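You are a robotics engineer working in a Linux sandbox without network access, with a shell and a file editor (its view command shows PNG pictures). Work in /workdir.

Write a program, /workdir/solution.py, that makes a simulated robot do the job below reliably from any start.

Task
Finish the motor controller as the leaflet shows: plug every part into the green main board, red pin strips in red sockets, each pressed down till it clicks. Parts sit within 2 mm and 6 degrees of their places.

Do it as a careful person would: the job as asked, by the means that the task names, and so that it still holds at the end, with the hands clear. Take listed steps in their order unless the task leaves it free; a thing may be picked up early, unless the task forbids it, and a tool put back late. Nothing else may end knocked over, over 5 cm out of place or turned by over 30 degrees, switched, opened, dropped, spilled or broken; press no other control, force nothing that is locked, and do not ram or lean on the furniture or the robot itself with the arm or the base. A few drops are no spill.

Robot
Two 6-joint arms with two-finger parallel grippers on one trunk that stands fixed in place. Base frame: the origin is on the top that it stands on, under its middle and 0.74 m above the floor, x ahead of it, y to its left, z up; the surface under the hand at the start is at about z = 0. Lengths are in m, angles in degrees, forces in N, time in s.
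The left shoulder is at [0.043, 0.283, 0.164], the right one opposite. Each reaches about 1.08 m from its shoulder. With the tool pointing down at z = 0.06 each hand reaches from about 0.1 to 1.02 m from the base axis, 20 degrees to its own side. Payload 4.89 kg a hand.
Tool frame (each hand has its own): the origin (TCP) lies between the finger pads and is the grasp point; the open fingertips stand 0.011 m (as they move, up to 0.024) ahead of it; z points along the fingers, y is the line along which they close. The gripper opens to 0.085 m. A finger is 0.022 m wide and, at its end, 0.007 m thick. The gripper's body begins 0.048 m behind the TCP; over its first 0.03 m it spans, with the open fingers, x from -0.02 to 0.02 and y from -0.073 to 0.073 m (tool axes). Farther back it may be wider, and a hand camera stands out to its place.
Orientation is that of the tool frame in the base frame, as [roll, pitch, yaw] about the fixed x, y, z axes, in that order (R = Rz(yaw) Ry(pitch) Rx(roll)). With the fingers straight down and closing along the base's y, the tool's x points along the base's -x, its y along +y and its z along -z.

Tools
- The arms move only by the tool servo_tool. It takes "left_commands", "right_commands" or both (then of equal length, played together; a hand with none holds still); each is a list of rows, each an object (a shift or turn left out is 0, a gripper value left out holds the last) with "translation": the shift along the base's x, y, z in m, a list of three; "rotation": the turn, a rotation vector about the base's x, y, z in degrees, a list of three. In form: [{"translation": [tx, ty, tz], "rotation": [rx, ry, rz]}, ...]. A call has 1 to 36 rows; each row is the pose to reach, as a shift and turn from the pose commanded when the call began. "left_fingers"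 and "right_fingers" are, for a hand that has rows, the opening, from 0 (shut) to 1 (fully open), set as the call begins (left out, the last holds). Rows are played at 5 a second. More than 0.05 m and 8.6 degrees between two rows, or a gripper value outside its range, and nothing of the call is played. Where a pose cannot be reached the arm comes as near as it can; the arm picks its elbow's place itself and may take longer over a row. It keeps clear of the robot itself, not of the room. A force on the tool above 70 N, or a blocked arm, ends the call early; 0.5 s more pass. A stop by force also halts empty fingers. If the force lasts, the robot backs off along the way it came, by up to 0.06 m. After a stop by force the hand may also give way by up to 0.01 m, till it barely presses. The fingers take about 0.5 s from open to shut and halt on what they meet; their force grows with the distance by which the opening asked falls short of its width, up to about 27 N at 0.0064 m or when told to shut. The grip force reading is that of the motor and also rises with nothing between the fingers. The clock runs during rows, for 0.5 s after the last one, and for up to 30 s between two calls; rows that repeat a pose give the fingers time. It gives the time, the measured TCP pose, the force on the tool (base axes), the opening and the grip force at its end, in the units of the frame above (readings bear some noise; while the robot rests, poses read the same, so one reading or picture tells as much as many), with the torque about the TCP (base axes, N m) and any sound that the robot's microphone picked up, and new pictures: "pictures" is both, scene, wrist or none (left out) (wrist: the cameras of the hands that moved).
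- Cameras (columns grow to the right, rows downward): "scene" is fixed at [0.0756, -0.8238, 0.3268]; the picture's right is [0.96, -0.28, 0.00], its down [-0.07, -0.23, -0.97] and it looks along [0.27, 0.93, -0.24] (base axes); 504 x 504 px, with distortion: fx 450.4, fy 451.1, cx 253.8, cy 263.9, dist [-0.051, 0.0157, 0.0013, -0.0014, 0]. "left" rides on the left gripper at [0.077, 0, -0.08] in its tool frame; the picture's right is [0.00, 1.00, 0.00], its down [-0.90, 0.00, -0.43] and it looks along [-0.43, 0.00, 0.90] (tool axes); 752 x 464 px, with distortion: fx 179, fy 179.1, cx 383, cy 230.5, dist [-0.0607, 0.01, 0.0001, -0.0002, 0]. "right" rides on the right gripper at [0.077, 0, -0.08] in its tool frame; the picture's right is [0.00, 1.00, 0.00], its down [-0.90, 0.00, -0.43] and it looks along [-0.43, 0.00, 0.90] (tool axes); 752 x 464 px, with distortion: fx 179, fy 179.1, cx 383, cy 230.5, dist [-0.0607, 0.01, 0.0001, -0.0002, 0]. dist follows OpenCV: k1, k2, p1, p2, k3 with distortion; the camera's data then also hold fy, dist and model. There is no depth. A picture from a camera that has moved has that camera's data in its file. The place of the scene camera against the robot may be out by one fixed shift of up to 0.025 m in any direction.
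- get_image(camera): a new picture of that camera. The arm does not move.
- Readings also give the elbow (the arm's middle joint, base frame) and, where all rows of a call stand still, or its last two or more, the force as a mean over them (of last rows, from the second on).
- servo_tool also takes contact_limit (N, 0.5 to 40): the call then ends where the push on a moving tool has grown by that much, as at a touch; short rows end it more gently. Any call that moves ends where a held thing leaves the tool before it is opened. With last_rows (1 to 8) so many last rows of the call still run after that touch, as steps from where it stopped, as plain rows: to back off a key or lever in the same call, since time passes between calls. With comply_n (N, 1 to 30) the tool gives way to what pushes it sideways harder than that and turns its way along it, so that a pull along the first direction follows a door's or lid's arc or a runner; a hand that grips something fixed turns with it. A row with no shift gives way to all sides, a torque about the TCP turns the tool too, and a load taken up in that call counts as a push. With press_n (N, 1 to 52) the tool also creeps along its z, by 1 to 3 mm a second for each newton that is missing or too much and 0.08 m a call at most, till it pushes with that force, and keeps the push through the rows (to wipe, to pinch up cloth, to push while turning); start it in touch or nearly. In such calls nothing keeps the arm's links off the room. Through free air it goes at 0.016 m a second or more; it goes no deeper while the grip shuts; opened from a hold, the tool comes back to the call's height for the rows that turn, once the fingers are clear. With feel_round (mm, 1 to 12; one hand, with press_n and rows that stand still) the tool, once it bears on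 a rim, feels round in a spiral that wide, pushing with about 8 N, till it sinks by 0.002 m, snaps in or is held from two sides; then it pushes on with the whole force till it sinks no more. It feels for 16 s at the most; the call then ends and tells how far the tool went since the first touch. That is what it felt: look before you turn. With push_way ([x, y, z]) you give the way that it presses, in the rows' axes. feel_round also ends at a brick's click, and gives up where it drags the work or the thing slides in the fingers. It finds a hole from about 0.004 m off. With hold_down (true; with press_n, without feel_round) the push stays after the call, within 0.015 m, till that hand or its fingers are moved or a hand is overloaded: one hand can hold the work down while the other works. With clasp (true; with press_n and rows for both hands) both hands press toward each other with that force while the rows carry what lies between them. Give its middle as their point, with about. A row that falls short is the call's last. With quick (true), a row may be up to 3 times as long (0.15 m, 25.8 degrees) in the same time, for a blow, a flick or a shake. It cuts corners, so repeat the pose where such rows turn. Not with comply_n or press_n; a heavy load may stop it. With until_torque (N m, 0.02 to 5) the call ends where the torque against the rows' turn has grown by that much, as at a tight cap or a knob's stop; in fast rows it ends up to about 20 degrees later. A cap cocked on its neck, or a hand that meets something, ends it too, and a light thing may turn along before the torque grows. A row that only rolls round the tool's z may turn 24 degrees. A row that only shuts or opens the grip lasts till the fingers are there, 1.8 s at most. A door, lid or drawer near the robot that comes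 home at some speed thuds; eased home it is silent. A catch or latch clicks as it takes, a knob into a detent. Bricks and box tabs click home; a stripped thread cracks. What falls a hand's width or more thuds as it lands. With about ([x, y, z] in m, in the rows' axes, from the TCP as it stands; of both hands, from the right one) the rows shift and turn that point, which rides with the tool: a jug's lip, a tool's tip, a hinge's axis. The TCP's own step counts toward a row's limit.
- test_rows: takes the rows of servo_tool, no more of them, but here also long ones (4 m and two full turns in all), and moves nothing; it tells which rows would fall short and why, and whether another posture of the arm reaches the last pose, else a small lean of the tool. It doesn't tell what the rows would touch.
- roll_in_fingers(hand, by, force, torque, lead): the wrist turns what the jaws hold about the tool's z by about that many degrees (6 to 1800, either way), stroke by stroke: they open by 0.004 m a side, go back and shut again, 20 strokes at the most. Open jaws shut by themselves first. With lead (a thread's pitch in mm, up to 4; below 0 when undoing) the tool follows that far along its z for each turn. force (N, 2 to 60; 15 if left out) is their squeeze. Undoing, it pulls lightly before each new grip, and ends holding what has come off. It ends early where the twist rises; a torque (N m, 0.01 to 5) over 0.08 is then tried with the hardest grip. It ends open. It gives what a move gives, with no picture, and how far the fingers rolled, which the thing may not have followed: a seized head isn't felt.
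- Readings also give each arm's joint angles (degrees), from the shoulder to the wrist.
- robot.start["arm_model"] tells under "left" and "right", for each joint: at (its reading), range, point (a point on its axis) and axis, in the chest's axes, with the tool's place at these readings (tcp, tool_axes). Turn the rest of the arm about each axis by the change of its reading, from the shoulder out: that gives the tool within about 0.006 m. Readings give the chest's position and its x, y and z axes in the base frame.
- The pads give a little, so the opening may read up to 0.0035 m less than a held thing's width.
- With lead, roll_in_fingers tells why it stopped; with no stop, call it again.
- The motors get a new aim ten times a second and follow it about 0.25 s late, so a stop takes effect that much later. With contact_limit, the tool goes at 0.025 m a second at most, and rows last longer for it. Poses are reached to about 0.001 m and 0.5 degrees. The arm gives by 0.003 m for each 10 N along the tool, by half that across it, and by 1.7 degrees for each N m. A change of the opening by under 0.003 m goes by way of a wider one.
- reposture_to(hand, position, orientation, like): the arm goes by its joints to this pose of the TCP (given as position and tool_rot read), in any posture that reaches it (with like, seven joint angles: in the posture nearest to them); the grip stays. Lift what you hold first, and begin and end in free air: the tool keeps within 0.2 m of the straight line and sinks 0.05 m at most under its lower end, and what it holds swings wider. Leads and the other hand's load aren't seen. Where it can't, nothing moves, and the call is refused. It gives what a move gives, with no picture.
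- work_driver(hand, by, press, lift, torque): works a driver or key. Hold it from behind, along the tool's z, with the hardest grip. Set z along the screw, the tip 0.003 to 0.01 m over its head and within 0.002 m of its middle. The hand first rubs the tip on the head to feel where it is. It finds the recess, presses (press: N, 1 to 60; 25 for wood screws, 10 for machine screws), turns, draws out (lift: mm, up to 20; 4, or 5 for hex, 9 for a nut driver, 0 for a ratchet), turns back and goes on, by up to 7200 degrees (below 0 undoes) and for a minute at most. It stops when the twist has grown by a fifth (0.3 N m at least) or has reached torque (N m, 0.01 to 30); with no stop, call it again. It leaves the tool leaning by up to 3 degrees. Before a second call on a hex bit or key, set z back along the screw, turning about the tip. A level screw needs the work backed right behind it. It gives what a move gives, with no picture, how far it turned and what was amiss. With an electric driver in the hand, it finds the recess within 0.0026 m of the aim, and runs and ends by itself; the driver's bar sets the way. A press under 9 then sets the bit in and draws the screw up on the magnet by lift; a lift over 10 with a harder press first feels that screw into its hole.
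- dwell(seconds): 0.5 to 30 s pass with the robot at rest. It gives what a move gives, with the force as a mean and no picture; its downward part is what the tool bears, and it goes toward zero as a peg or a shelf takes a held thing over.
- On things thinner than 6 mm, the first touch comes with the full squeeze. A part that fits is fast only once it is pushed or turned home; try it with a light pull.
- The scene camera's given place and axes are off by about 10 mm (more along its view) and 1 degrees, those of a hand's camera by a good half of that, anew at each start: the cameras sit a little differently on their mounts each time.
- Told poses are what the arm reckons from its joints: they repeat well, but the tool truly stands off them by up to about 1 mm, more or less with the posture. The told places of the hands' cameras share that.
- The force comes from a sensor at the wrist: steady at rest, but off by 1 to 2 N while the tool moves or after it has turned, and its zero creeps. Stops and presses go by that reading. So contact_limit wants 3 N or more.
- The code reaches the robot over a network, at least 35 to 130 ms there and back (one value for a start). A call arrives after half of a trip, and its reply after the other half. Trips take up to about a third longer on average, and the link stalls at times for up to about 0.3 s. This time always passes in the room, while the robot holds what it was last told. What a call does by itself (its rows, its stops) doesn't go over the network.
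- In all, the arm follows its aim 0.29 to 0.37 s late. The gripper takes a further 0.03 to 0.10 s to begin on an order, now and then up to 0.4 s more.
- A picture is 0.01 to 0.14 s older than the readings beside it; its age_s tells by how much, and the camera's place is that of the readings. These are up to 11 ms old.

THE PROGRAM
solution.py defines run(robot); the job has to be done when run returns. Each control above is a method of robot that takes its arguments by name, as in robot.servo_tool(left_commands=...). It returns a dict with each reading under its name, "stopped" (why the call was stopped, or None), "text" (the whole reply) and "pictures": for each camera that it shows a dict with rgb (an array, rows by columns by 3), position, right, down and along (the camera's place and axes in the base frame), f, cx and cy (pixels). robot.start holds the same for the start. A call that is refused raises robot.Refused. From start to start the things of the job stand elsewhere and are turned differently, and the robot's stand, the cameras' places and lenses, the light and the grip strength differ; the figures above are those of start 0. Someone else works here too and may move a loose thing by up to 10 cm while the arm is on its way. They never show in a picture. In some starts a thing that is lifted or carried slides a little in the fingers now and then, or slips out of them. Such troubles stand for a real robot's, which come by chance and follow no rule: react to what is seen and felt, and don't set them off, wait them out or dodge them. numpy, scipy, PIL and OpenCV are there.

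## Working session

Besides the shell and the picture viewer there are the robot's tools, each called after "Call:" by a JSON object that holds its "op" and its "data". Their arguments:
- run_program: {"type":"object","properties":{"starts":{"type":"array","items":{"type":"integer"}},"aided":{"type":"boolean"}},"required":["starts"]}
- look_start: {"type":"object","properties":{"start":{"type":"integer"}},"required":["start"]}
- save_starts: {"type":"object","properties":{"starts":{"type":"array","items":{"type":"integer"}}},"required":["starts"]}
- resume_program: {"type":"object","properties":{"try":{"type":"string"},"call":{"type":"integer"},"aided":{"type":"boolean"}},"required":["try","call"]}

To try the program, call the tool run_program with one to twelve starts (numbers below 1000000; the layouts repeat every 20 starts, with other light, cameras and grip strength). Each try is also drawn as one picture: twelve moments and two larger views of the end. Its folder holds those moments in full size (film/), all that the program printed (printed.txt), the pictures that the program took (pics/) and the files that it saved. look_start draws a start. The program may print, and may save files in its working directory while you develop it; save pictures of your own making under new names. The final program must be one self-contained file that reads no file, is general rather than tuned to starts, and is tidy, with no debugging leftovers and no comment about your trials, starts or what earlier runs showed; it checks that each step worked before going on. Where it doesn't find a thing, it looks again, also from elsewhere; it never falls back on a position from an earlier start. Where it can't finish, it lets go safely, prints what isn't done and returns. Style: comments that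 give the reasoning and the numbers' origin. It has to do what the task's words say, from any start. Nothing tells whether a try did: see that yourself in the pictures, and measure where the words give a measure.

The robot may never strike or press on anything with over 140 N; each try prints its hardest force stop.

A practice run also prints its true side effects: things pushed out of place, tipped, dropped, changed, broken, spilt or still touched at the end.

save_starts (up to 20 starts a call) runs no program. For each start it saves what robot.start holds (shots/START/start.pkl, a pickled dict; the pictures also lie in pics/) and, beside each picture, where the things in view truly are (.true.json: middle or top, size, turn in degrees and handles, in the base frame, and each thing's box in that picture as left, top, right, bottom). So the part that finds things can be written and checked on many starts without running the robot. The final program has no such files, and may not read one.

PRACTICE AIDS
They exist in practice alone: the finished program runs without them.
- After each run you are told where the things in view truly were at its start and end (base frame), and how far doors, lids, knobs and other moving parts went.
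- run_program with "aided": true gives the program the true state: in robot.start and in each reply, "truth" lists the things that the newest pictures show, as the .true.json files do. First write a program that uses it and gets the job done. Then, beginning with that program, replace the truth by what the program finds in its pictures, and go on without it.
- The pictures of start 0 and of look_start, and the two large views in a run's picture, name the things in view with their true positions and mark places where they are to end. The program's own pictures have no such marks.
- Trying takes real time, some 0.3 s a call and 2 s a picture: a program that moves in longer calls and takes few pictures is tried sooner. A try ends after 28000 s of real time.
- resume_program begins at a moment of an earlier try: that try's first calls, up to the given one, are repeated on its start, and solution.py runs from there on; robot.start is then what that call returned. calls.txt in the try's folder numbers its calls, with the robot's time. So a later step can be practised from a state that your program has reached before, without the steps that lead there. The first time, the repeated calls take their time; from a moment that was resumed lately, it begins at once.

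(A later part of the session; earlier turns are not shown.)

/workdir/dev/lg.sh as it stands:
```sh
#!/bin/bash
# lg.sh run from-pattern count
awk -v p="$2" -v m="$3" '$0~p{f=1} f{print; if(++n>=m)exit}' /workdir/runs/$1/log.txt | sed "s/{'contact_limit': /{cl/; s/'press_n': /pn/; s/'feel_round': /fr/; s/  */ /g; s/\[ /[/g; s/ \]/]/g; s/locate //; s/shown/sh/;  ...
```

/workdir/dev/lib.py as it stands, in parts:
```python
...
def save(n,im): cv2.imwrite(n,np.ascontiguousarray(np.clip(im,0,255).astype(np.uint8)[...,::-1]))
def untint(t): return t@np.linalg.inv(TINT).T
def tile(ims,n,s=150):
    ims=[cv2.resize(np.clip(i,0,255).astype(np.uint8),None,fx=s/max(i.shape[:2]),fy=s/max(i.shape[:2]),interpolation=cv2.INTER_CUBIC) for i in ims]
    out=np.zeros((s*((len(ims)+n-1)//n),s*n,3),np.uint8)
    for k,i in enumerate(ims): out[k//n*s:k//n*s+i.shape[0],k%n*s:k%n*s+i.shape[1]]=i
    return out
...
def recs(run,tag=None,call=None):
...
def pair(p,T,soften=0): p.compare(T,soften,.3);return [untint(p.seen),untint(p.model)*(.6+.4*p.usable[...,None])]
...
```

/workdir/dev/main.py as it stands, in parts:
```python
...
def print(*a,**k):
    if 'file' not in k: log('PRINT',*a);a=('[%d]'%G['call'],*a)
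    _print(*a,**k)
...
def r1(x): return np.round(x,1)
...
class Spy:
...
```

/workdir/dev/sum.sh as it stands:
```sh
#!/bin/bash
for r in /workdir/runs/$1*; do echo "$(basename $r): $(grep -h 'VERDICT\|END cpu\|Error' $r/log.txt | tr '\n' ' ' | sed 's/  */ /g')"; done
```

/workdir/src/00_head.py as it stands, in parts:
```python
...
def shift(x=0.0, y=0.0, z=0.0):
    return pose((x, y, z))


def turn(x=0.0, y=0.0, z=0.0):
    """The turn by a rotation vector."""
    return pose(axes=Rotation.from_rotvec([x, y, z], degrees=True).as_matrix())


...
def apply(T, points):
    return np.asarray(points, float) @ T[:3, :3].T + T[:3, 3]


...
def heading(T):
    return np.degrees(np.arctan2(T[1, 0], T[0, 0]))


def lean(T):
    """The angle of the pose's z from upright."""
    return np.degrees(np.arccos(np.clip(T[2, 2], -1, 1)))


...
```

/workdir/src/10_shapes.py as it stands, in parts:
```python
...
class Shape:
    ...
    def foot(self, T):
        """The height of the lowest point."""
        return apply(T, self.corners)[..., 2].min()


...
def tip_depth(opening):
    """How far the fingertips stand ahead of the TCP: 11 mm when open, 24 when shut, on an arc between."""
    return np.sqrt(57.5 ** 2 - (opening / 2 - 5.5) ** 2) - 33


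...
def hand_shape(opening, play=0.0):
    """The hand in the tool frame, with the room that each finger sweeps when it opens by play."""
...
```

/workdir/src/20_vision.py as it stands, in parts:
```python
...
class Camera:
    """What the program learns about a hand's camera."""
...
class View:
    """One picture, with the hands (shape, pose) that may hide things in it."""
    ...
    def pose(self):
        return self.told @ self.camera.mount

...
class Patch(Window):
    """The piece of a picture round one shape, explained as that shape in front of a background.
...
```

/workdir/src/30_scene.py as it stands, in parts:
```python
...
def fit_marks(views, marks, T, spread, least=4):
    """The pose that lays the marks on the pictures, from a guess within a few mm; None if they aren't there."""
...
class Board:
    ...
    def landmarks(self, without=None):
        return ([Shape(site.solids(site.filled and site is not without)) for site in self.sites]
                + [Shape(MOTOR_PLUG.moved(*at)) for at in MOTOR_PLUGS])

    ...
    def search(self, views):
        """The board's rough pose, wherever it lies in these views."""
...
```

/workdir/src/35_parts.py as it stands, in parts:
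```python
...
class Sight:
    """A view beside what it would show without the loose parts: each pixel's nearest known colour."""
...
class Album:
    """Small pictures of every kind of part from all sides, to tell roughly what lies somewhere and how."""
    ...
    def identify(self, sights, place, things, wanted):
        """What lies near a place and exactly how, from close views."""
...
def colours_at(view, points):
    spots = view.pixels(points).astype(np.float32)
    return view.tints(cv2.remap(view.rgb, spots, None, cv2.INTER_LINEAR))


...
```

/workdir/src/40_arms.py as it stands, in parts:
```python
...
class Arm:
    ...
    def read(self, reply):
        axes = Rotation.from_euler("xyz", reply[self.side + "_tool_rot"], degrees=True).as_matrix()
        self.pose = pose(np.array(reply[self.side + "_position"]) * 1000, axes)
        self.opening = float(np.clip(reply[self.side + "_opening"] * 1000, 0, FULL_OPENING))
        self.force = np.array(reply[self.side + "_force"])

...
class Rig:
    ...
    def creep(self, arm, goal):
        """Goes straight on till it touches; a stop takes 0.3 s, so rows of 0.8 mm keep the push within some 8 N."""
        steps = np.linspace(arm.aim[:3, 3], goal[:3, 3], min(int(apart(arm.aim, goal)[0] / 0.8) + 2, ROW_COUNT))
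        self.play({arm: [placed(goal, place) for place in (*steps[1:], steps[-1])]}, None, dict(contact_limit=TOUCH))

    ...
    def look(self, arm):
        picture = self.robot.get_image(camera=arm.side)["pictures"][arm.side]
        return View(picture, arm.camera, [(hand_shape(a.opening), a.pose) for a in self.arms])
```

Call:
{"op": "run_program", "data": {"starts": [1,2,5,6,8,9,10], "aided": true}}

```text
start 1: the program ran to its end; ended at 1001 s after 538 calls; force stops 0; side effects: none; picture: runs/018_start1/film.png
truly, at the start (base frame, m): green main board middle [0.327, 0.124, 0.021], turned -89.0 degrees; purple stepper driver middle [0.207, 0.259, 0.019], turned 10.0 degrees; purple stepper driver middle [0.278, 0.264, 0.019], turned 55.0 degrees; purple stepper driver middle [0.445, -0.019, 0.019], turned 166.0 degrees; purple stepper driver middle [0.475, 0.391, 0.019], turned -8.0 degrees; blue processor board middle [0.342, 0.428, 0.015], turned 127.0 degrees; black radio module middle [0.504, 0.209, 0.01], turned -180.0 degrees; black relay middle [0.263, -0.121, 0.016], turned 179.0 degrees; red blade fuse middle [0.197, -0.056, 0.01], turned 32.0 degrees; yellow blade fuse middle [0.37, -0.094, 0.01], turned 138.0 degrees; orange terminal block middle [0.216, 0.166, 0.019], turned -139.0 degrees; white buzzer middle [0.181, 0.043, 0.017], turned -42.0 degrees; motor controller leaflet middle [0.609, 0.124, 0.133], turned -90.0 degrees; grey work mat middle [0.322, 0.124, 0.013], turned -89.0 degrees
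truly, at the end (base frame, m): green main board middle [0.327, 0.124, 0.021], turned -89.0 degrees; purple stepper driver middle [0.36, 0.184, 0.038], turned -89.0 degrees; purple stepper driver middle [0.36, 0.144, 0.038], turned -90.0 degrees; purple stepper driver middle [0.361, 0.104, 0.038], turned -90.0 degrees; purple stepper driver middle [0.361, 0.064, 0.038], turned -90.0 degrees; blue processor board middle [0.322, 0.173, 0.034], turned -90.0 degrees; black radio module middle [0.323, 0.11, 0.033], turned -89.0 degrees; black relay middle [0.323, 0.064, 0.043], turned -90.0 degrees; red blade fuse middle [0.285, 0.181, 0.036], turned -90.0 degrees; yellow blade fuse middle [0.285, 0.14, 0.036], turned 90.0 degrees; orange terminal block middle [0.286, 0.074, 0.038], turned -89.0 degrees; white buzzer middle [0.286, 0.107, 0.036], turned -94.0 degrees
[178] radio module: the fingers met something on their way to it
[278] radio module: it doesn't stand in its socket
[329] relay: it no longer lies where it was

start 2: the program crashed; ended at 26 s after 14 calls; force stops 0; side effects: none; picture: runs/018_start2/film.png
truly, at the start (base frame, m): green main board middle [0.323, -0.002, 0.021], turned -88.0 degrees; purple stepper driver middle [0.287, 0.133, 0.019], turned -140.0 degrees; purple stepper driver middle [0.351, 0.279, 0.019], turned -77.0 degrees; purple stepper driver middle [0.178, -0.017, 0.019], turned -99.0 degrees; purple stepper driver middle [0.228, -0.094, 0.019], turned -93.0 degrees; blue processor board middle [0.389, 0.359, 0.011], turned -96.0 degrees; black radio module middle [0.287, 0.239, 0.015], turned 109.0 degrees; black relay middle [0.338, 0.132, 0.024], turned -18.0 degrees; red blade fuse middle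 [0.426, 0.109, 0.01], turned 21.0 degrees; yellow blade fuse middle [0.326, -0.208, 0.01], turned 71.0 degrees; orange terminal block middle [0.486, -0.125, 0.019], turned -163.0 degrees; white buzzer middle [0.418, -0.03, 0.017], turned -8.0 degrees; motor controller leaflet middle [0.614, -0.014, 0.133], turned -90.0 degrees
truly, at the end (base frame, m): green main board middle [0.323, -0.002, 0.021], turned -88.0 degrees; purple stepper driver middle [0.287, 0.133, 0.019], turned -140.0 degrees; purple stepper driver middle [0.178, -0.017, 0.019], turned -99.0 degrees; purple stepper driver middle [0.228, -0.094, 0.019], turned -93.0 degrees; blue processor board middle [0.389, 0.359, 0.011], turned -96.0 degrees; black relay middle [0.338, 0.132, 0.024], turned -18.0 degrees; red blade fuse middle [0.426, 0.109, 0.01], turned 21.0 degrees; yellow blade fuse middle [0.326, -0.208, 0.01], turned 71.0 degrees; orange terminal block middle [0.486, -0.125, 0.019], turned -163.0 degrees; white buzzer middle [0.418, -0.03, 0.017], turned -8.0 degrees; grey work mat middle [0.318, -0.002, 0.013], turned -88.0 degrees; motor controller leaflet middle [0.614, -0.014, 0.133], turned -90.0 degrees
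Traceback (most recent call last):
  File "<string>", line 66, in run
  File "/workdir/src/60_job.py", line 248, in run
    Job(robot).run()
    ~~~~~~~~~~~~~~^^
  File "<string>", line 29, in g
  File "/workdir/src/60_job.py", line 241, in run
    self.bench.learn(0)
    ~~~~~~~~~~~~~~~~^^^
  File "/workdir/src/50_bench.py", line 90, in learn
    self.board.pose = board = self.calibrate(arm, board)
                              ~~~~~~~~~~~~~~^^^^^^^^^^^^
  File "/workdir/src/50_bench.py", line 82, in calibrate
    raise Trouble("the main board wasn't found")
<run_path>.Trouble: the main board wasn't found

start 5: the program ran to its end; ended at 2883 s after 1484 calls; force stops 0; side effects: wj buzzer on the floor; picture: runs/018_start5/film.png
truly, at the start (base frame, m): green main board middle [0.372, 0.021, 0.021], turned -91.0 degrees; purple stepper driver middle [0.477, 0.267, 0.019], turned -168.0 degrees; purple stepper driver middle [0.502, 0.162, 0.019], turned -52.0 degrees; purple stepper driver middle [0.272, -0.042, 0.019], turned -154.0 degrees; purple stepper driver middle [0.468, 0.223, 0.019], turned -147.0 degrees; blue processor board middle [0.31, 0.281, 0.015], turned 11.0 degrees; black radio module middle [0.334, 0.22, 0.015], turned 142.0 degrees; black relay middle [0.552, 0.027, 0.012], turned -34.0 degrees; red blade fuse middle [0.327, -0.244, 0.01], turned -60.0 degrees; yellow blade fuse middle [0.43, -0.141, 0.029], turned -30.0 degrees; orange terminal block middle [0.494, -0.163, 0.019], turned 75.0 degrees; white buzzer middle [0.479, -0.227, 0.017], turned -85.0 degrees; motor controller leaflet middle [0.67, 0.041, 0.133], turned -90.0 degrees; grey work mat middle [0.367, 0.021, 0.013], turned -91.0 degrees
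truly, at the end (base frame, m): green main board middle [0.29, 0.191, 0.021], turned -91.0 degrees; purple stepper driver middle [0.324, 0.251, 0.038], turned -92.0 degrees; purple stepper driver middle [0.322, 0.131, 0.038], turned -91.0 degrees; purple stepper driver middle [0.323, 0.171, 0.038], turned -91.0 degrees; purple stepper driver middle [0.323, 0.211, 0.038], turned -91.0 degrees; blue processor board middle [0.286, 0.24, 0.034], turned -91.0 degrees; black radio module middle [0.285, 0.177, 0.033], turned -91.0 degrees; black relay middle [0.284, 0.132, 0.043], turned -91.0 degrees; red blade fuse middle [0.249, 0.25, 0.036], turned 89.0 degrees; yellow blade fuse middle [0.248, 0.208, 0.036], turned 89.0 degrees; orange terminal block middle [0.247, 0.142, 0.038], turned -91.0 degrees
[279] yellow blade fuse: the yellow blade fuse slipped out of the fingers
[308] yellow blade fuse: the yellow blade fuse slipped out of the fingers
[338] yellow blade fuse: the yellow blade fuse slipped out of the fingers
[413] buzzer: there is no room to grip it or to push it free
[577] buzzer: there is no room to grip it or to push it free
[631] buzzer: there is no free way for the arm
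[794] buzzer: there is no room to grip it or to push it free
[959] buzzer: there is no room to grip it or to push it free
[1051] buzzer: there is no room to grip it or to push it free
[1147] buzzer: it no longer lies where it was
[1326] buzzer: it is nowhere to be seen
[1417] terminal block: the terminal block slipped out of the fingers

start 6: the program ran to its end; ended at 862 s after 447 calls; force stops 0; side effects: none; picture: runs/018_start6/film.png
truly, at the start (base frame, m): green main board middle [0.337, -0.03, 0.021], turned -89.0 degrees; purple stepper driver middle [0.424, 0.307, 0.019], turned 79.0 degrees; purple stepper driver middle [0.449, 0.051, 0.019], turned 23.0 degrees; purple stepper driver middle [0.453, -0.117, 0.019], turned 66.0 degrees; purple stepper driver middle [0.361, 0.346, 0.01], turned 26.0 degrees; blue processor board middle [0.275, 0.207, 0.015], turned -16.0 degrees; black radio module middle [0.366, 0.167, 0.015], turned 17.0 degrees; black relay middle [0.174, -0.253, 0.024], turned 53.0 degrees; red blade fuse middle [0.215, -0.041, 0.01], turned -117.0 degrees; yellow blade fuse middle [0.224, -0.2, 0.01], turned -29.0 degrees; orange terminal block middle [0.251, -0.321, 0.019], turned 73.0 degrees; white buzzer middle [0.318, -0.329, 0.017], turned 97.0 degrees; motor controller leaflet middle [0.62, -0.02, 0.133], turned -90.0 degrees; grey work mat middle [0.332, -0.03, 0.013], turned -89.0 degrees
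truly, at the end (base frame, m): green main board middle [0.336, -0.03, 0.021], turned -89.0 degrees; purple stepper driver middle [0.371, -0.089, 0.038], turned -89.0 degrees; purple stepper driver middle [0.369, -0.009, 0.038], turned -89.0 degrees; purple stepper driver middle [0.368, 0.031, 0.038], turned -89.0 degrees; purple stepper driver middle [0.37, -0.049, 0.038], turned -90.0 degrees; blue processor board middle [0.331, 0.019, 0.034], turned -90.0 degrees; black radio module middle [0.332, -0.044, 0.033], turned -89.0 degrees; black relay middle [0.333, -0.09, 0.043], turned -88.0 degrees; red blade fuse middle [0.293, 0.028, 0.036], turned -89.0 degrees; yellow blade fuse middle [0.294, -0.015, 0.036], turned 91.0 degrees; orange terminal block middle [0.295, -0.081, 0.038], turned -89.0 degrees; white buzzer middle [0.295, -0.048, 0.036], turned -87.0 degrees
[130] stepper driver: it doesn't go down into its socket

start 8: the program ran to its end; ended at 753 s after 400 calls; force stops 0; side effects: none; picture: runs/018_start8/film.png
truly, at the start (base frame, m): green main board middle [0.321, -0.001, 0.021], turned -162.0 degrees; purple stepper driver middle [0.378, 0.343, 0.019], turned 62.0 degrees; purple stepper driver middle [0.474, 0.077, 0.019], turned 19.0 degrees; purple stepper driver middle [0.517, 0.173, 0.019], turned 6.0 degrees; purple stepper driver middle [0.48, 0.354, 0.019], turned -165.0 degrees; blue processor board middle [0.565, 0.366, 0.009], turned 120.0 degrees; black radio module middle [0.367, 0.25, 0.018], turned 43.0 degrees; black relay middle [0.293, -0.228, 0.024], turned -48.0 degrees; red blade fuse middle [0.508, -0.26, 0.01], turned -44.0 degrees; yellow blade fuse middle [0.221, -0.146, 0.01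], turned 8.0 degrees; orange terminal block middle [0.285, -0.124, 0.019], turned -38.0 degrees; white buzzer middle [0.228, -0.232, 0.017], turned 57.0 degrees; motor controller leaflet middle [0.658, 0.05, 0.133], turned -90.0 degrees; grey work mat middle [0.373, 0.03, 0.013], turned -90.0 degrees
truly, at the end (base frame, m): green main board middle [0.321, -0.002, 0.021], turned -162.0 degrees; purple stepper driver middle [0.312, -0.039, 0.038], turned -162.0 degrees; purple stepper driver middle [0.35, -0.027, 0.038], turned -162.0 degrees; purple stepper driver middle [0.274, -0.052, 0.038], turned -162.0 degrees; purple stepper driver middle [0.388, -0.014, 0.038], turned -162.0 degrees; blue processor board middle [0.366, 0.018, 0.034], turned -162.0 degrees; black radio module middle [0.306, -0.001, 0.033], turned -162.0 degrees; black relay middle [0.262, -0.015, 0.043], turned -162.0 degrees; red blade fuse middle [0.363, 0.057, 0.036], turned -162.0 degrees; yellow blade fuse middle [0.323, 0.043, 0.036], turned 18.0 degrees; orange terminal block middle [0.261, 0.023, 0.038], turned -162.0 degrees; white buzzer middle [0.292, 0.033, 0.036], turned -165.0 degrees
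[123] stepper driver: it no longer lies where it was

start 9: the program ran to its end; ended at 1216 s after 663 calls; force stops 0; side effects: none; picture: runs/018_start9/film.png
truly, at the start (base frame, m): green main board middle [0.413, -0.072, 0.021], turned -111.0 degrees; purple stepper driver middle [0.524, 0.234, 0.019], turned 115.0 degrees; purple stepper driver middle [0.5, 0.114, 0.019], turned -47.0 degrees; purple stepper driver middle [0.361, 0.282, 0.011], turned 13.0 degrees; purple stepper driver middle [0.48, 0.32, 0.007], turned -33.0 degrees; blue processor board middle [0.404, 0.107, 0.015], turned -60.0 degrees; black radio module middle [0.175, -0.164, 0.007], turned 158.0 degrees; black relay middle [0.285, 0.032, 0.024], turned -105.0 degrees; red blade fuse middle [0.519, -0.248, 0.01], turned -66.0 degrees; yellow blade fuse middle [0.239, -0.07, 0.01], turned -162.0 degrees; orange terminal block middle [0.207, -0.236, 0.019], turned 58.0 degrees; white buzzer middle [0.369, -0.371, 0.017], turned 161.0 degrees; motor controller leaflet middle [0.661, -0.05, 0.133], turned -90.0 degrees; grey work mat middle [0.375, -0.07, 0.013], turned -90.0 degrees
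truly, at the end (base frame, m): green main board middle [0.414, -0.072, 0.021], turned -111.0 degrees; purple stepper driver middle [0.437, -0.102, 0.038], turned -111.0 degrees; purple stepper driver middle [0.423, -0.14, 0.038], turned -111.0 degrees; purple stepper driver middle [0.466, -0.028, 0.038], turned -111.0 degrees; purple stepper driver middle [0.452, -0.065, 0.038], turned -112.0 degrees; blue processor board middle [0.426, -0.025, 0.034], turned -111.0 degrees; black radio module middle [0.404, -0.083, 0.033], turned -111.0 degrees; black relay middle [0.388, -0.126, 0.043], turned -111.0 degrees; red blade fuse middle [0.395, -0.002, 0.036], turned 69.0 degrees; yellow blade fuse middle [0.38, -0.041, 0.036], turned -111.0 degrees; orange terminal block middle [0.356, -0.104, 0.038], turned -112.0 degrees; white buzzer middle [0.368, -0.073, 0.036], turned 67.0 degrees
[116] stepper driver: it no longer lies where it was
[211] processor board: it doesn't go down into its socket
[239] processor board: it doesn't go down into its socket
[267] processor board: it doesn't go down into its socket
[293] processor board: it isn't in its socket
[321] processor board: it doesn't go down into its socket
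[369] processor board: it doesn't go down into its socket
[397] processor board: it doesn't go down into its socket
[425] processor board: it doesn't go down into its socket

start 10: the program ran to its end; ended at 1134 s after 651 calls; force stops 0; side effects: none; picture: runs/018_start10/film.png
truly, at the start (base frame, m): green main board middle [0.222, 0.062, 0.021], turned 178.0 degrees; purple stepper driver middle [0.411, 0.204, 0.019], turned -87.0 degrees; purple stepper driver middle [0.296, 0.353, 0.019], turned -82.0 degrees; purple stepper driver middle [0.309, 0.242, 0.019], turned 111.0 degrees; purple stepper driver middle [0.237, 0.212, 0.019], turned 138.0 degrees; blue processor board middle [0.368, 0.413, 0.007], turned -101.0 degrees; black radio module middle [0.386, 0.104, 0.015], turned -16.0 degrees; black relay middle [0.391, -0.178, 0.024], turned 100.0 degrees; red blade fuse middle [0.166, -0.212, 0.01], turned -127.0 degrees; yellow blade fuse middle [0.343, -0.162, 0.01], turned -17.0 degrees; orange terminal block middle [0.29, -0.084, 0.019], turned 140.0 degrees; white buzzer middle [0.214, -0.142, 0.017], turned -109.0 degrees; motor controller leaflet middle [0.57, 0.03, 0.133], turned -90.0 degrees; grey work mat middle [0.275, 0.03, 0.013], turned -90.0 degrees
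truly, at the end (base frame, m): green main board middle [0.223, 0.062, 0.021], turned 178.0 degrees; purple stepper driver middle [0.241, 0.028, 0.038], turned 178.0 degrees; purple stepper driver middle [0.161, 0.031, 0.038], turned 178.0 degrees; purple stepper driver middle [0.281, 0.027, 0.038], turned 178.0 degrees; purple stepper driver middle [0.201, 0.03, 0.038], turned 178.0 degrees; blue processor board middle [0.271, 0.065, 0.034], turned 178.0 degrees; black radio module middle [0.209, 0.067, 0.033], turned 178.0 degrees; black relay middle [0.163, 0.069, 0.043], turned 178.0 degrees; red blade fuse middle [0.282, 0.102, 0.036], turned -1.0 degrees; yellow blade fuse middle [0.241, 0.103, 0.036], turned -2.0 degrees; orange terminal block middle [0.174, 0.106, 0.038], turned 178.0 degrees; white buzzer middle [0.209, 0.105, 0.036], turned 1.0 degrees
[165] processor board: it doesn't stand in its socket
[205] processor board: it doesn't go down into its socket
[230] processor board: it doesn't stand in its socket
[258] processor board: it doesn't go down into its socket
[287] processor board: it doesn't go down into its socket
[312] processor board: it doesn't stand in its socket
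[336] processor board: it doesn't stand in its socket
[364] processor board: it doesn't go down into its socket
[394] radio module: the radio module slipped out of the fingers
[516] yellow blade fuse: it can't be brought to its socket as it is held
```

```bash
cd /workdir; dev/sum.sh 018
```

```text
018_start1: [538 1001] VERDICT ['buzzer [0.7 0.7 0.4] y-5 t0'] [538 1001] END cpu 142 s, mem 324 MB 
018_start10: [651 1134] VERDICT ok [651 1134] END cpu 194 s, mem 285 MB 
018_start2: 
018_start5: [1484 2883] VERDICT ['buzzer [ 227.3 712.3 -768.6] y-5 t90'] [1484 2883] END cpu 867 s, mem 312 MB 
018_start6: [447 862] VERDICT ok [447 862] END cpu 92 s, mem 257 MB 
018_start8: [400 753] VERDICT ok [400 753] END cpu 93 s, mem 258 MB 
018_start9: [663 1216] VERDICT ok [663 1216] END cpu 208 s, mem 282 MB 
```

```bash
cd /workdir; cat runs/018_start2/log.txt | head -3 | cut -c1-200; dev/lg.sh 018_start9 "^.19[4-9]" 16 170; dev/lg.sh 018_start10 "^.15[0-9]" 14 170;  dev/lg.sh 018_start6 "^.12[0-9]" 8 170; for s in 1 6 8 9 10; do grep -B1 "  home" runs/018_start$s/log.txt | grep press_n | sed 's/.*} \[ *[-0-9.]* *[-0-9.]* *\([0-9.]*\).*F \[.*, \(.*\)\] op.*/\1(\2)/' | tr '\n' ' '; echo; done
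```

```text
[14 26] Traceback (most recent call last):
  File "<string>", line 66, in run
  File "/workdir/src/60_job.py", line 248, in run
[194 335] check_load like 0.18 [0. -0. -1.1] [-0.1 1.2 -0.] TRUE d[0.5 0.2 -0.6] y-59 t0 h-60 l0
[194 335] for_load Ly18/0[14.2 -0. -1.1] (-0.3)
[196 338] check_load like 0.35 [0. 0.6 -0.5] [0.1 0.5 -0.5] TRUE d[0.3 -0.2 -0.2] y-110 t1 h-111 l0
[196 338] board [413. -72.2 33.2] h-111.1 l0.1
[198 339] check_load like 0.33 [-0. 0.3 -0.7] [0.1 0.6 -0.5] TRUE d[-0.1 -0.1 -0.1] y-111 t1 h-111 l0
[198 339] board [413.1 -72.3 33.2] h-111.1 l0.0
[200 345] l {cl4} [420.7 -39.2 57.3] F [-0.1, 0.5, 1.0] op 18.0 ['stopped in row 15 (left hand): TOUCH']
[201 346] l {pn30} [420.7 -39.3 56.8] F [-5.8, 6.4, 29.2] op 18.0 
[207 358] board [413.1 -72.3 33.6] h-111.6 l0.3
[207 358] stands_in like 0.23 [-0.1 -0.3 -0.] [0.1 -0.3 0.] TRUE d[0.2 -0.4 0.2] y-111 t0 h-112 l0
[208 361] r [425.5 -25.5 71.6] F [0.2, 0.7, 0.0] op 0.0 
[209 365] r {cl4} [426.2 -26.3 62.1] F [0.1, -0.5, 1.2] op 0.0 ['stopped in row 15 (right hand): TOUCH']
[210 366] r {pn30} [426.3 -26. 60.5] F [-6.7, -5.3, 30.2] op 0.0 ['heard: snap']
[211 367] PRINT processor board: it doesn't go down into its socket
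[226 382] board [412.8 -72.2 32.6] h-111.0 l0.3
[226 382] stock 16 mat [375.5 -69.2 -0.] h-89.8 l0.0 leaf [566. -54. 0.] h0.0 l60.0
[150 264] l [372.7 413.6 29.5] F [-0.5, -0.3, 0.7] op 18.2 ['head pan, tilt: [15.1, 66.7]']
[151 265] l [372.2 413.1 102.5] F [-0.8, -0.1, -1.0] op 18.2 ['head pan, tilt: [15.1, 66.7]']
[152 265] check_load like 0.04 [-0. 0.1 -2.6] [1.4 -14. -0.2] TRUE d[-1.3 -1.5 -0.2] y-101 t1 h-97 l20
[152 265] for_load Ly18/0[1.8 -0. -0.8] (-0.2)
[153 269] l [268.8 66. 97.5] F [0.4, -0.3, -1.1] op 18.2 ['head pan, tilt: [15.1, 66.7]']
[154 269] check_load like -0.22 [0. -0.2 -4.7] [0.1 -1.9 -0.5] TRUE d[-1.5 -0.8 -0.2] y178 t20 h178 l0
[154 269] board [222.5 62.5 33.2] h178.0 l0.2
[155 271] l [268.8 65.6 66.1] F [0.8, -2.5, -0.8] op 18.2 ['head pan, tilt: [15.1, 66.7]']
[156 271] check_load like -0.17 [-0. -0.1 -0.4] [0. 0.1 -0.] TRUE d[-1.5 -1.4 4.2] y178 t20 h178 l0
[156 271] board [222.6 62.3 33.1] h178.0 l0.4
[157 273] l [268.8 64.8 62.8] F [-0.2, -3.1, 0.7] op 18.2 ['head pan, tilt: [15.1, 66.7]']
[158 274] l {cl4} [268.8 64.6 62.8] F [0.4, -1.1, 1.4] op 18.2 ['head pan, tilt: [15.1, 66.7]', 'TOUCH']
[159 280] l {pn12, fr2.5} [268.8 62.4 57.4] F [0.6, -0.7, 2.1] op 18.2 ['the left tool went since the first touch: [0.0002, -0.0018, -0.005]', 'head pan, tilt: [15.1, 66.
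[160 281] l {pn30} [269.1 62.2 56.7] F [-5.3, 3.7, 29.3] op 18.2 ['head pan, tilt: [15.1, 66.7]']
[120 243] r {pn12, fr2.5} [366.9 -51.3 68.7] F [-1.1, 1.8, 1.7] op 9.1 ['the right tool went since the first touch: [-0.0046, -0.0026, -0.004]', 'it sank and bears again,
[121 244] r {pn30} [367.4 -49.8 64.4] F [-6.3, -0.5, 29.1] op 8.8 
[126 251] board [336.1 -29.3 33.2] h-89.0 l0.1
[126 251] stands_in like 0.46 [0.1 -0. 0.] [0.2 0.2 -1.3] TRUE d[0.3 0.6 3.4] y-89 t19 h-89 l0
[127 253] r [369.4 -48.7 80.3] F [-0.1, 0.9, 0.6] op 0.0 
[128 256] r {cl4} [369.5 -48.4 76.6] F [-0.2, -0.5, 0.7] op 0.0 ['TOUCH']
[129 258] r {pn30} [369.7 -48.1 75.5] F [-7.1, -4.6, 29.1] op 0.0 
[130 259] PRINT stepper driver: it doesn't go down into its socket
72.(27.8) 72.(29.6) 72.2(30.8) 72.1(28.8) 61.(29.3) 63.2(31.3) 82.(28.5) 68.9(27.8) 69.1(30.5) 67.9(28.2) 73.(29.8) 
71.9(29.6) 71.9(28.4) 71.7(28.7) 71.7(28.4) 60.4(32.1) 62.8(28.6) 81.9(29.8) 69.(29.7) 68.6(29.4) 67.8(29.7) 73.1(28.1) 
71.8(29.1) 71.8(28.6) 71.8(28.4) 71.8(31.0) 61.(30.7) 62.9(29.2) 82.(29.5) 69.1(30.8) 68.7(30.4) 68.(31.2) 73.3(29.1) 
71.9(30.3) 71.6(29.7) 71.8(29.4) 71.7(30.2) 62.8(28.8) 81.7(29.3) 68.7(28.8) 68.7(28.5) 67.7(29.5) 72.8(29.8) 
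```

```bash
cd /workdir; dev/lg.sh 018_start5 "FILL yellow" 75 150 | grep -v "stock\|for_load"; grep " board \[" runs/018_start5/log.txt | sed 's/\[ /[/g' | awk '{k=int(substr($4,2)/10)" "int($5/10); if(k!=p)print; p=k}' | head
```

```text
[267 525] FILL yellow blade fuse (-16, -42)
[274 536] identify [432.2 -130. 15.] yellow like 0.75 [428.8 -138.8 24.4] h-35.4 l3.2 TRUE d[-0.6 -1.2 0.3] y-35 t3
[274 536] identify [431.9 -149.5 15.] yellow like -0.09 
[274 536] for_lump Ry4/0[-0. 0. 4.5] (-0.5)
[276 552] pick like 0.72 [-0.3 -0. 0.] [-0. 0. -0.6] TRUE d[-0.6 -1.2 0.3] y-35 t3 h-35 l3
[277 554] r {cl5} [427. -138.1 53.2] F [0.0, 0.0, 0.2] op 12.1 
[278 556] r [426.7 -138.4 53.2] F [-1.2, -2.2, 0.1] op 5.2 
[279 557] PRINT yellow blade fuse: the yellow blade fuse slipped out of the fingers
[294 575] board [371.7 20.7 33.] h-90.8 l0.2
[301 588] identify [433.6 -127.1 15.] yellow like 0.76 [426.8 -139.5 24.8] h-35.2 l2.7 TRUE d[-0.7 -1.3 -0.1] y-35 t1
[301 588] identify [434.2 -148.3 15.] radio like -0.07 
[301 588] for_lump Ry4/0[-1.5 0. 4.5] (-0.6)
[303 596] pick like 0.45 [-0.1 0.2 0.] [-0. 0. -0.2] TRUE d[-0.7 -1.3 -0.1] y-35 t1 h-35 l3
[304 598] r {cl5} [425. -139.4 53.3] F [0.3, -0.2, 0.4] op 12.1 
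[305 600] r [424.7 -140.2 53.5] F [-0.9, -2.8, 0.5] op 5.2 
[307 601] check_load like -1.08 [0. 0.3 0.4] [0.1 -1.3 0.] TRUE d[-0.1 -1. -0.2] y-35 t2 h-35 l3
[308 604] r [371.6 -37.6 113.5] F [2.1, 0.1, -0.3] op 0.0 ['heard: thud', 'stopped in row 13 (right hand): the held thing left the tool']
[308 604] PRINT yellow blade fuse: the yellow blade fuse slipped out of the fingers
[323 621] board [338. 107.1 33.1] h-89.9 l0.1
[330 638] identify [402.4 -51.8 15.] yellow like 0.61 [395.7 -51.9 27.] h145.5 l2.3 TRUE d[-0.6 -1. -0.3] y-34 t1
[330 638] for_lump Ly4/0[-0. 0. 4.] (-0.2)
[333 649] pick like 0.64 [-0.3 -0.3 0.] [-0. -0. -0.4] TRUE d[-0.6 -1. -0.3] y-34 t1 h146 l2
[334 652] l {cl5} [394.2 -52.5 55.6] F [0.3, 0.0, -0.3] op 12.1 
[335 653] l [394.1 -52.8 55.7] F [-2.1, 1.1, 0.4] op 5.2 
[337 654] check_load like 0.16 [0. 0.1 0.4] [0.1 3.9 0.] TRUE d[-0.5 -0.4 0.5] y-35 t1 h145 l2
[338 658] l [339.7 47. 114.1] F [-1.1, -2.8, -1.7] op 0.0 ['stopped in row 13 (left hand): the held thing left the tool']
[338 658] PRINT yellow blade fuse: the yellow blade fuse slipped out of the fingers
[353 674] board [292. 192.2 33.1] h-90.9 l0.2
[360 690] identify [400.5 -54.9 15.] termin like 0.77 [394.1 -58.3 14.5] h112.1 l89.6 TRUE d[-0.6 -0.5 0.5] y112 t90
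[360 690] identify [353.6 -51.6 15.] yellow like 0.21 [351.7 -57.6 17.4] h-85.0 l49.0 TRUE d[-8.1 87.2 11.4] y-35 t21
[367 710] identify [354.7 20.9 15.] yellow like 0.62 [345.6 31.4 27.7] h144.6 l20.9 TRUE d[-0.6 0. 0.3] y-35 t21
[367 710] identify [356.6 36.7 15.] yellow like 0.11 [345.5 31.4 27.8] h144.6 l20.7 TRUE d[-0.5 0. 0.1] y-35 t21
[367 710] for_lump Ly4/0[-0. 0. 4.] (-0.9)
[369 718] pick like 0.17 [0.6 -0.2 -0.] [0. 0. 0.1] TRUE d[-0.6 0. 0.3] y-35 t21 h145 l21
[370 721] l {cl5} [337.1 36.3 54.1] F [0.1, 0.3, -0.4] op 12.1 
[371 722] l [337. 36.3 54.1] F [-0.2, -0.2, 0.1] op 5.2 
[373 724] check_load like 0.02 [0. 0.1 1.2] [-0. -1.8 0.1] TRUE d[1.5 -0.1 -0.4] y-35 t19 h145 l20
[375 728] check_load like -0.21 [-0. -0.2 0.3] [0. 7.2 -0.1] TRUE d[0.8 0.3 -1.] y89 t1 h-91 l1
[375 728] board [290.7 191.7 33.1] h-91.2 l0.1
[377 730] check_load like -0.19 [0. -0.4 0.6] [-0.1 8.1 0.] TRUE d[0.6 0.3 -0.5] y89 t1 h-91 l0
[377 730] board [290.6 191.9 33.1] h-91.1 l0.1
[379 735] l {cl4} [248.4 208.5 66.3] F [-1.1, 0.3, 0.5] op 5.2 ['stopped in row 10 (left hand): TOUCH']
[380 741] l {pn12, fr2.5} [247.8 209.5 61.1] F [0.6, -1.2, -1.5] op 5.2 ['the left tool went since the first touch: [-0.0007, 0.001, -0.0041]', 'heard
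[383 746] l [248.4 209. 76.9] F [0.1, -0.3, 0.0] op 0.0 
[384 749] l {cl4} [248.9 208.7 70.5] F [0.2, 0.2, 0.5] op 0.0 ['stopped in row 13 (left hand): TOUCH']
[385 751] l {pn30} [250.6 208.3 68.9] F [-0.8, 3.3, 29.1] op 0.0 
[387 753] home 68.3
[387 753] FILL buzzer (17, -42)
[393 764] identify [136.8 505.5 7.] buzzer like 0.33 [135.9 506.6 6.9] h-27.6 l66.4 TRUE d[338.7 378.1 -740.9] y84 t90
[393 764] identify [137.5 490.8 7.] buzzer like 0.33 [135.9 506.6 6.9] h-27.6 l66.4 TRUE d[338.7 378.1 -740.9] y84 t90
[399 776] identify [366.4 342.3 15.] buzzer like 0.05 
[399 776] identify [369.3 390.3 7.] red bl like -0.05 
[406 792] identify [368.5 -142. 15.] buzzer like -0.03 
[406 792] identify [394.5 -164.2 15.] buzzer like -0.84 
[406 792] identify [325. -163.9 15.] buzzer like -1.72 
[406 792] identify [350.9 -166. 15.] buzzer like -1.23 
[413 821] identify [225.2 167.2 15.] radio like -0.05 
[413 821] for_lump None
[413 821] PRINT buzzer: there is no room to grip it or to push it free
[428 840] board [290.7 191.5 33.] h-91.2 l0.2
[435 855] identify [372.9 270.5 15.] buzzer like -0.08 
[441 864] identify [372.3 187.7 15.] buzzer like -0.03 
[448 878] identify [422.7 -142.3 15.] buzzer like -0.03 
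[448 878] identify [396.5 -155.1 15.] buzzer like -0.12 
[448 878] identify [419.1 -89.4 15.] termin like 0.79 [415.6 -95.6 14.5] h-27.1 l90.0 TRUE d[-0.8 -0.7 0.5] y-27 t90
[455 899] identify [296.3 274.1 31.9] buzzer like -0.11 
[455 899] identify [286.6 265.7 31.9] buzzer like -0.24 
[468 920] board [290.6 191.6 32.3] h-91.1 l0.2
[53 102]   board [372.5  21.1  32.7] h-90.8 l0.3
[323 621]   board [338.  107.1  33.1] h-89.9 l0.1
[353 674]   board [292.  192.2  33.1] h-90.9 l0.2
```

```bash
cd /workdir; cat > dev/t15.py <<'E'
exec(open('/workdir/dev/lib.py').read())
ims=[cv2.imread(f)[:,130:630,::-1] for f in sorted(glob.glob('runs/018_start2/pics/*.png'))[3:9]]
A=Album()
for c,(V,place,things,k),tr in recs('018_start10','identify',range(138,150)):
    things=[tuple(t) for t in things];l=A.identify([Sight(v,things) for v in V],np.array(place),things,k);print(c,l.kind.name,l.likeness,lean(l.pose),[t for t in tr if 'proc' in t['name']])
    for v in V: ims+=pair(Patch(v,l.kind.shape,l.pose,things),l.pose)
    break
save('o.png',tile(ims,6,210))
E
python3 dev/t15.py; dev/lg.sh 018_start6 "^.11[0-9]" 9 170
```

```text
[113 216] check_load like 0.66 [0. -1.1 -0.5] [0.3 -1.8 -0.7] TRUE d[-1.4 -0. -0.9] y-178 t58 h-180 l60
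[113 216] for_load Rx9/15[0. 7.6 11.1] (-0.3)
[115 220] check_load like 0.64 [-0. 0. -1.9] [0.4 -2.4 -0.7] TRUE d[-0.7 -0.5 -1.2] y-90 t3 h-90 l0
[115 220] board [336.4 -29.5 32.9] h-89.0 l0.2
[117 222] check_load like 0.40 [-0. 0.5 -1.8] [0.5 -1.8 -0.4] TRUE d[-1.3 -0.7 -0.1] y-89 t3 h-89 l0
[117 222] board [336.6 -29.2 33.] h-88.9 l0.2
[119 227] r {cl4} [371.5 -48.4 72.9] F [-0.1, -0.2, 1.2] op 9.1 ['stopped in row 11 (right hand): TOUCH']
[120 243] r {pn12, fr2.5} [366.9 -51.3 68.7] F [-1.1, 1.8, 1.7] op 9.1 ['the right tool went since the first touch: [-0.0046, -0.0026, -0.004]', 'it sank and bears again,
[121 244] r {pn30} [367.4 -49.8 64.4] F [-6.3, -0.5, 29.1] op 8.8 
```

View /workdir/o.png

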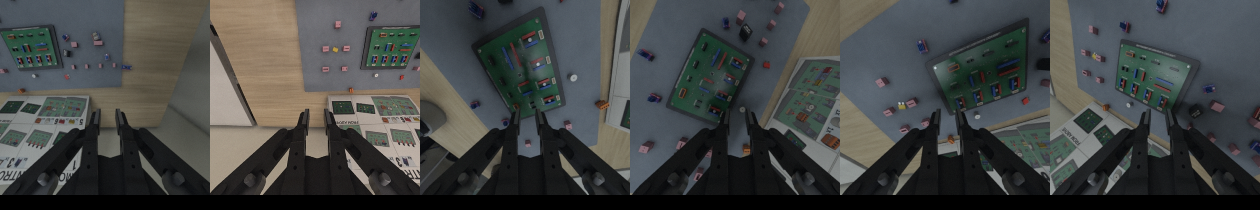

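```bash
cd /workdir; ls runs/018_start2/pics | head -14; cat runs/018_start2/pics/003_left.json | head -c 600; cat >> dev/lib.py <<'E'
def fileview(f,cam=None,opening=25):
    import json
    d=json.load(open(f[:-3]+'json'));d['rgb']=cv2.imread(f)[...,::-1].copy();v=View(d,cam or Camera(),[])
    v.hands=[(hand_shape(opening),v.told@inv(pose(CAMERA,np.array([[0,1,0],[-.9026,0,-.4305],[-.4305,0,.9026]]).T)))];return v
E
grep -n "identify.*proces" runs/018_start10/log.txt | head -2
```

```text
000_left.json
000_left.png
000_right.json
000_right.png
000_scene.json
000_scene.png
002_left.json
002_left.png
003_right.json
003_right.png
007_left.json
007_left.png
010_left.json
010_left.png
31:[43 78]   identify [370.  425.7   7. ] proces like 0.50 [366.3 412.7   7. ] h-103.8 l20.2 TRUE d[ 1.2 -0.8 -0.6] y-101 t0
193:[187 315]   identify [273.8  59.2  31.2] proces like 0.51 [273.1  62.2  30.2] h178.0 l0.0 TRUE d[-0.  -1.2  0.8] y178 t0cat: runs/018_start2/pics/003_left.json: No such file or directory
```

```bash
cd /workdir; cat > dev/t15.py <<'E'
exec(open('/workdir/dev/lib.py').read())
B=Board();ims=[]
for f in sorted(glob.glob('runs/018_start2/pics/*.png'))[5:]:
  for g in (0,1):
    v=fileview(f)
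    if g: v.camera.gain=np.ones(3)*125/np.median(v.rgb[v.free>0])
    T=B.search([v]);F=fit_marks([v],B.landmarks(),T,(10,10,8,1,1,5));print(f[-12:],v.camera.gain[0].round(2),T[:3,3],heading(T).round(),F is not None and (F[:3,3],heading(F).round(1)))
A=Album()
for c,(V,place,things,k),tr in recs('018_start10','identify',43):
    if place[1]<400: continue
    things=[tuple(t) for t in things];l=A.identify([Sight(v,things) for v in V],np.array(place),things,k);print(c,l.kind.name,l.likeness,lean(l.pose),[t for t in tr if 'proc' in t['name']])
    for v in V: ims+=pair(Patch(v,l.kind.shape,l.pose,things),l.pose)
    break
save('o.png',tile(ims,6,210))
E
python3 dev/t15.py
```

```text
007_left.png 1.0 [287.5  17.5  33.1] -116.0 False
007_left.png 1.58 [322.5  -5.   33.1] -90.0 (array([323.14,  -7.2 ,  29.67]), np.float64(-87.6))
010_left.png 1.0 [322.5   0.   33.1] -94.0 (array([326.75,  -2.92,  29.07]), np.float64(-87.7))
010_left.png 1.51 [327.5  -2.5  33.1] -88.0 (array([326.75,  -2.92,  29.06]), np.float64(-87.7))
012_left.png 1.0 [325.   37.5  33.1] -90.0 False
012_left.png 1.51 [325.   -2.5  33.1] -90.0 (array([327.83,  -0.31,  29.27]), np.float64(-87.7))
015_left.png 1.0 [322.5   5.   33.1] -90.0 (array([325.67,   1.06,  28.12]), np.float64(-87.7))
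015_left.png 1.42 [322.5   5.   33.1] -90.0 (array([325.67,   1.06,  28.14]), np.float64(-87.7))
017_left.png 1.0 [320.    5.   33.1] -90.0 (array([320.76,   4.12,  29.53]), np.float64(-87.7))
017_left.png 1.42 [320.    5.   33.1] -90.0 (array([320.76,   4.12,  29.55]), np.float64(-87.7))
43 processor board 0.49786543417384055 20.18173428219022 [{'name': 'blue processor board', 'centre': [0.368, 0.413, 0.007], 'size': [0.046, 0.018, 0.014], 'yaw': -101.0, 'tilt': 0, 'foot_top_z': [0.0, 0.014]}]
```

View /workdir/o.png

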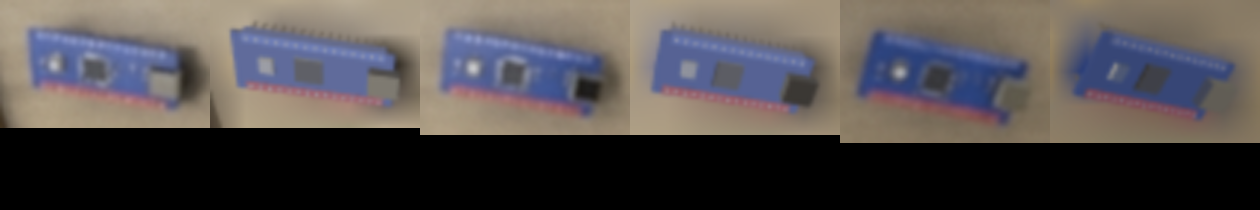

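```bash
cd /workdir; cat > dev/exp.py <<'E'
exec(open('/workdir/dev/main.py').read())
def run(robot):
    rig=Rig(Spy(robot));L,R=rig.arms
    def T(arm):
        rig.look(arm)
        print([(t['name'][:6],t['centre'],t['tilt'],t['foot_top_z']) for t in G['truth'] if 'yellow' in t['name'] or 'main' in t['name']])
    H=shift(485,-60,8)@turn(x=-45)@turn(z=0)@DOWN@shift(z=-tip_depth(0));H=shift(z=8-hand_shape(0).foot(H))@H
    rig.go(L,shift(z=100)@H,shift(z=8)@H,opening=0);rig.creep(L,shift(z=-3)@H);print(L.pose[2,3],H[2,3],L.force);rig.go(L,shift(z=-3)@L.aim);print(L.force)
    T(R);A=R.aim
    for z in range(1,15):
        rig.go(R,A@shift(z=-z));print(z,r1(R.pose[2,3]),R.force,r1(R.opening),L.force[2])
        if z%5==0: T(R)
    T(R)
E
echo "exec(open('/workdir/dev/exp.py').read())" > solution.py
```

```text
(no output)
```

Call:
{"op": "resume_program", "data": {"try": "018_start5", "call": 278, "aided": true}}

```text
start 5: the program ran to its end; ended at 584 s after 21 calls; force stops 0; side effects: wj fuse20 is still touched; picture: runs/019_start5/film.png
truly, at the start (base frame, m): green main board middle [0.372, 0.021, 0.021], turned -91.0 degrees; purple stepper driver middle [0.477, 0.267, 0.019], turned -168.0 degrees; purple stepper driver middle [0.502, 0.162, 0.019], turned -52.0 degrees; purple stepper driver middle [0.272, -0.042, 0.019], turned -154.0 degrees; purple stepper driver middle [0.468, 0.223, 0.019], turned -147.0 degrees; blue processor board middle [0.31, 0.281, 0.015], turned 11.0 degrees; black radio module middle [0.334, 0.22, 0.015], turned 142.0 degrees; black relay middle [0.552, 0.027, 0.012], turned -34.0 degrees; red blade fuse middle [0.327, -0.244, 0.01], turned -60.0 degrees; yellow blade fuse middle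 [0.43, -0.141, 0.029], turned -30.0 degrees; orange terminal block middle [0.494, -0.163, 0.019], turned 75.0 degrees; white buzzer middle [0.479, -0.227, 0.017], turned -85.0 degrees; motor controller leaflet middle [0.67, 0.041, 0.133], turned -90.0 degrees; grey work mat middle [0.367, 0.021, 0.013], turned -91.0 degrees
truly, at the end (base frame, m): green main board middle [0.373, 0.021, 0.021], turned -91.0 degrees; purple stepper driver middle [0.406, 0.08, 0.038], turned -91.0 degrees; purple stepper driver middle [0.405, -0.04, 0.038], turned -91.0 degrees; purple stepper driver middle [0.405, 0.0, 0.038], turned -91.0 degrees; purple stepper driver middle [0.406, 0.04, 0.038], turned -90.0 degrees; blue processor board middle [0.368, 0.07, 0.034], turned -91.0 degrees; black radio module middle [0.368, 0.007, 0.033], turned -91.0 degrees; black relay middle [0.367, -0.039, 0.043], turned -91.0 degrees; red blade fuse middle [0.331, 0.079, 0.036], turned 90.0 degrees; yellow blade fuse middle [0.427, -0.139, 0.041], turned -36.0 degrees; orange terminal block middle [0.494, -0.163, 0.019], turned 75.0 degrees; white buzzer middle [0.479, -0.227, 0.017], turned -85.0 degrees; grey work mat middle [0.367, 0.021, 0.013], turned -91.0 degrees; motor controller leaflet middle [0.67, 0.041, 0.133], turned -90.0 degrees
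[2] 33.300000000000004 35.74429062833828 [-0.3  0.   0.6]
[3] [0.2 0.6 0. ]
[4] [('green ', [0.373, 0.021, 0.021], 0, [0.008, 0.033]), ('yellow', [0.428, -0.139, 0.028], 3, [0.018, 0.038])]
[5] 1 53.2 [ 0.3  0.2 -3. ] 5.2 0.2
[6] 2 53.5 [ 0.3  0.  -5.9] 5.2 0.4
[7] 3 54.1 [ -0.8  -2.4 -10.4] 5.2 0.0
[8] 4 54.7 [  1.    0.1 -17.6] 5.2 0.2
[9] 5 57.5 [  2.4  -1.3 -23.7] 5.2 2.7
[10] [('green ', [0.372, 0.021, 0.022], 0, [0.009, 0.035]), ('yellow', [0.428, -0.139, 0.032], 3, [0.022, 0.042])]
[11] 6 58.8 [  0.7  -0.8 -24.9] 5.2 3.9
[12] 7 59.2 [  0.4   0.1 -24.6] 5.2 3.6
[13] 8 66.3 [ 0.3 -0.6  0. ] 5.2 0.2
[14] 9 62.7 [-0.1  0.5 -0.1] 5.2 -0.1
[15] 10 63.7 [-0.2  0.6 -0.8] 5.2 -0.5
[16] [('green ', [0.373, 0.021, 0.021], 0, [0.008, 0.033]), ('yellow', [0.428, -0.138, 0.038], 3, [0.028, 0.048])]
[17] 11 64.9 [-0.6  0.  -0.2] 5.2 -0.1
[18] 12 64.6 [-0.5 -0.2  0.1] 5.2 -0.3
[19] 13 65.7 [ 0.1  0.  -0.4] 5.2 -0.2
[20] 14 66.5 [-0.1 -0.3 -0.4] 5.2 0.0
[21] [('green ', [0.373, 0.021, 0.021], 0, [0.008, 0.033]), ('yellow', [0.427, -0.139, 0.041], 3, [0.031, 0.051])]
```

```bash
cd /workdir
for r in runs/01[68]*; do echo -n "$r: "; grep -A9 "  yaw" $r/log.txt | grep -m1 "check_load" | sed 's/.*TRUE//'; done; cat > dev/t15.py <<'E'
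exec(open('/workdir/dev/lib.py').read())
ims=[]
for run in ('016_start0','011_start7','018_start1','018_start10'):
  for c,(S,),tr in list(recs(run,'yaw'))[:1]:
    for v,T in S:
        x,y,_=apply(inv(T),v.pose[:3,3]);F=T@turn(z=np.degrees(np.arctan2(y,x)))
        g=np.stack(np.meshgrid(0,row(200,.1),-row(200,.1)),-1)[:,0].transpose(1,0,2);ims.append(untint(colours_at(v,apply(F,g))))
save('o.png',tile(ims,6,200))
E
python3 dev/t15.py
```

```text
runs/016_start0:  d[-0.4  0.8 -1.1] y113 t2 h89 l1
runs/016_start15:  d[-0.7  0.5 -0.1] y88 t1 h-90 l0
runs/016_start18:  d[0.6 0.7 0.5] y132 t0 h132 l0
runs/016_start4:  d[ 0.7 -0.2 -1.5] y89 t8 h-91 l0
runs/018_start1:  d[ 0.8  0.5 -0.8] y-94 t1 h-90 l0
runs/018_start10:  d[ 0.5  0.2 -1.7] y1 t2 h178 l0
runs/018_start2: runs/018_start5:  d[ 0.3 -0.1  1.1] y-91 t0 h-91 l0
runs/018_start6:  d[ 0.4  0.1 -0. ] y-88 t1 h-89 l0
runs/018_start8:  d[-0.6 -0.  -0.6] y-165 t0 h-163 l0
runs/018_start9:  d[ 0.1  0.1 -0.2] y67 t1 h-112 l0Traceback (most recent call last):
  File "/workdir/dev/t15.py", line 4, in <module>
    for c,(S,),tr in list(recs(run,'yaw'))[:1]:
          ^^^^
ValueError: too many values to unpack (expected 1)
```

```bash
cd /workdir; sed -i "s/for c,(S,),tr in list(recs(run,'yaw'))\[:1\]:/for c,a,tr in list(recs(run,'yaw'))[:1]:\n    S=a[0] if len(a)==1 else a[1] if isinstance(a[1],list) else a[0]/" dev/t15.py; python3 dev/t15.py && echo ok
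```

```text
ok
```

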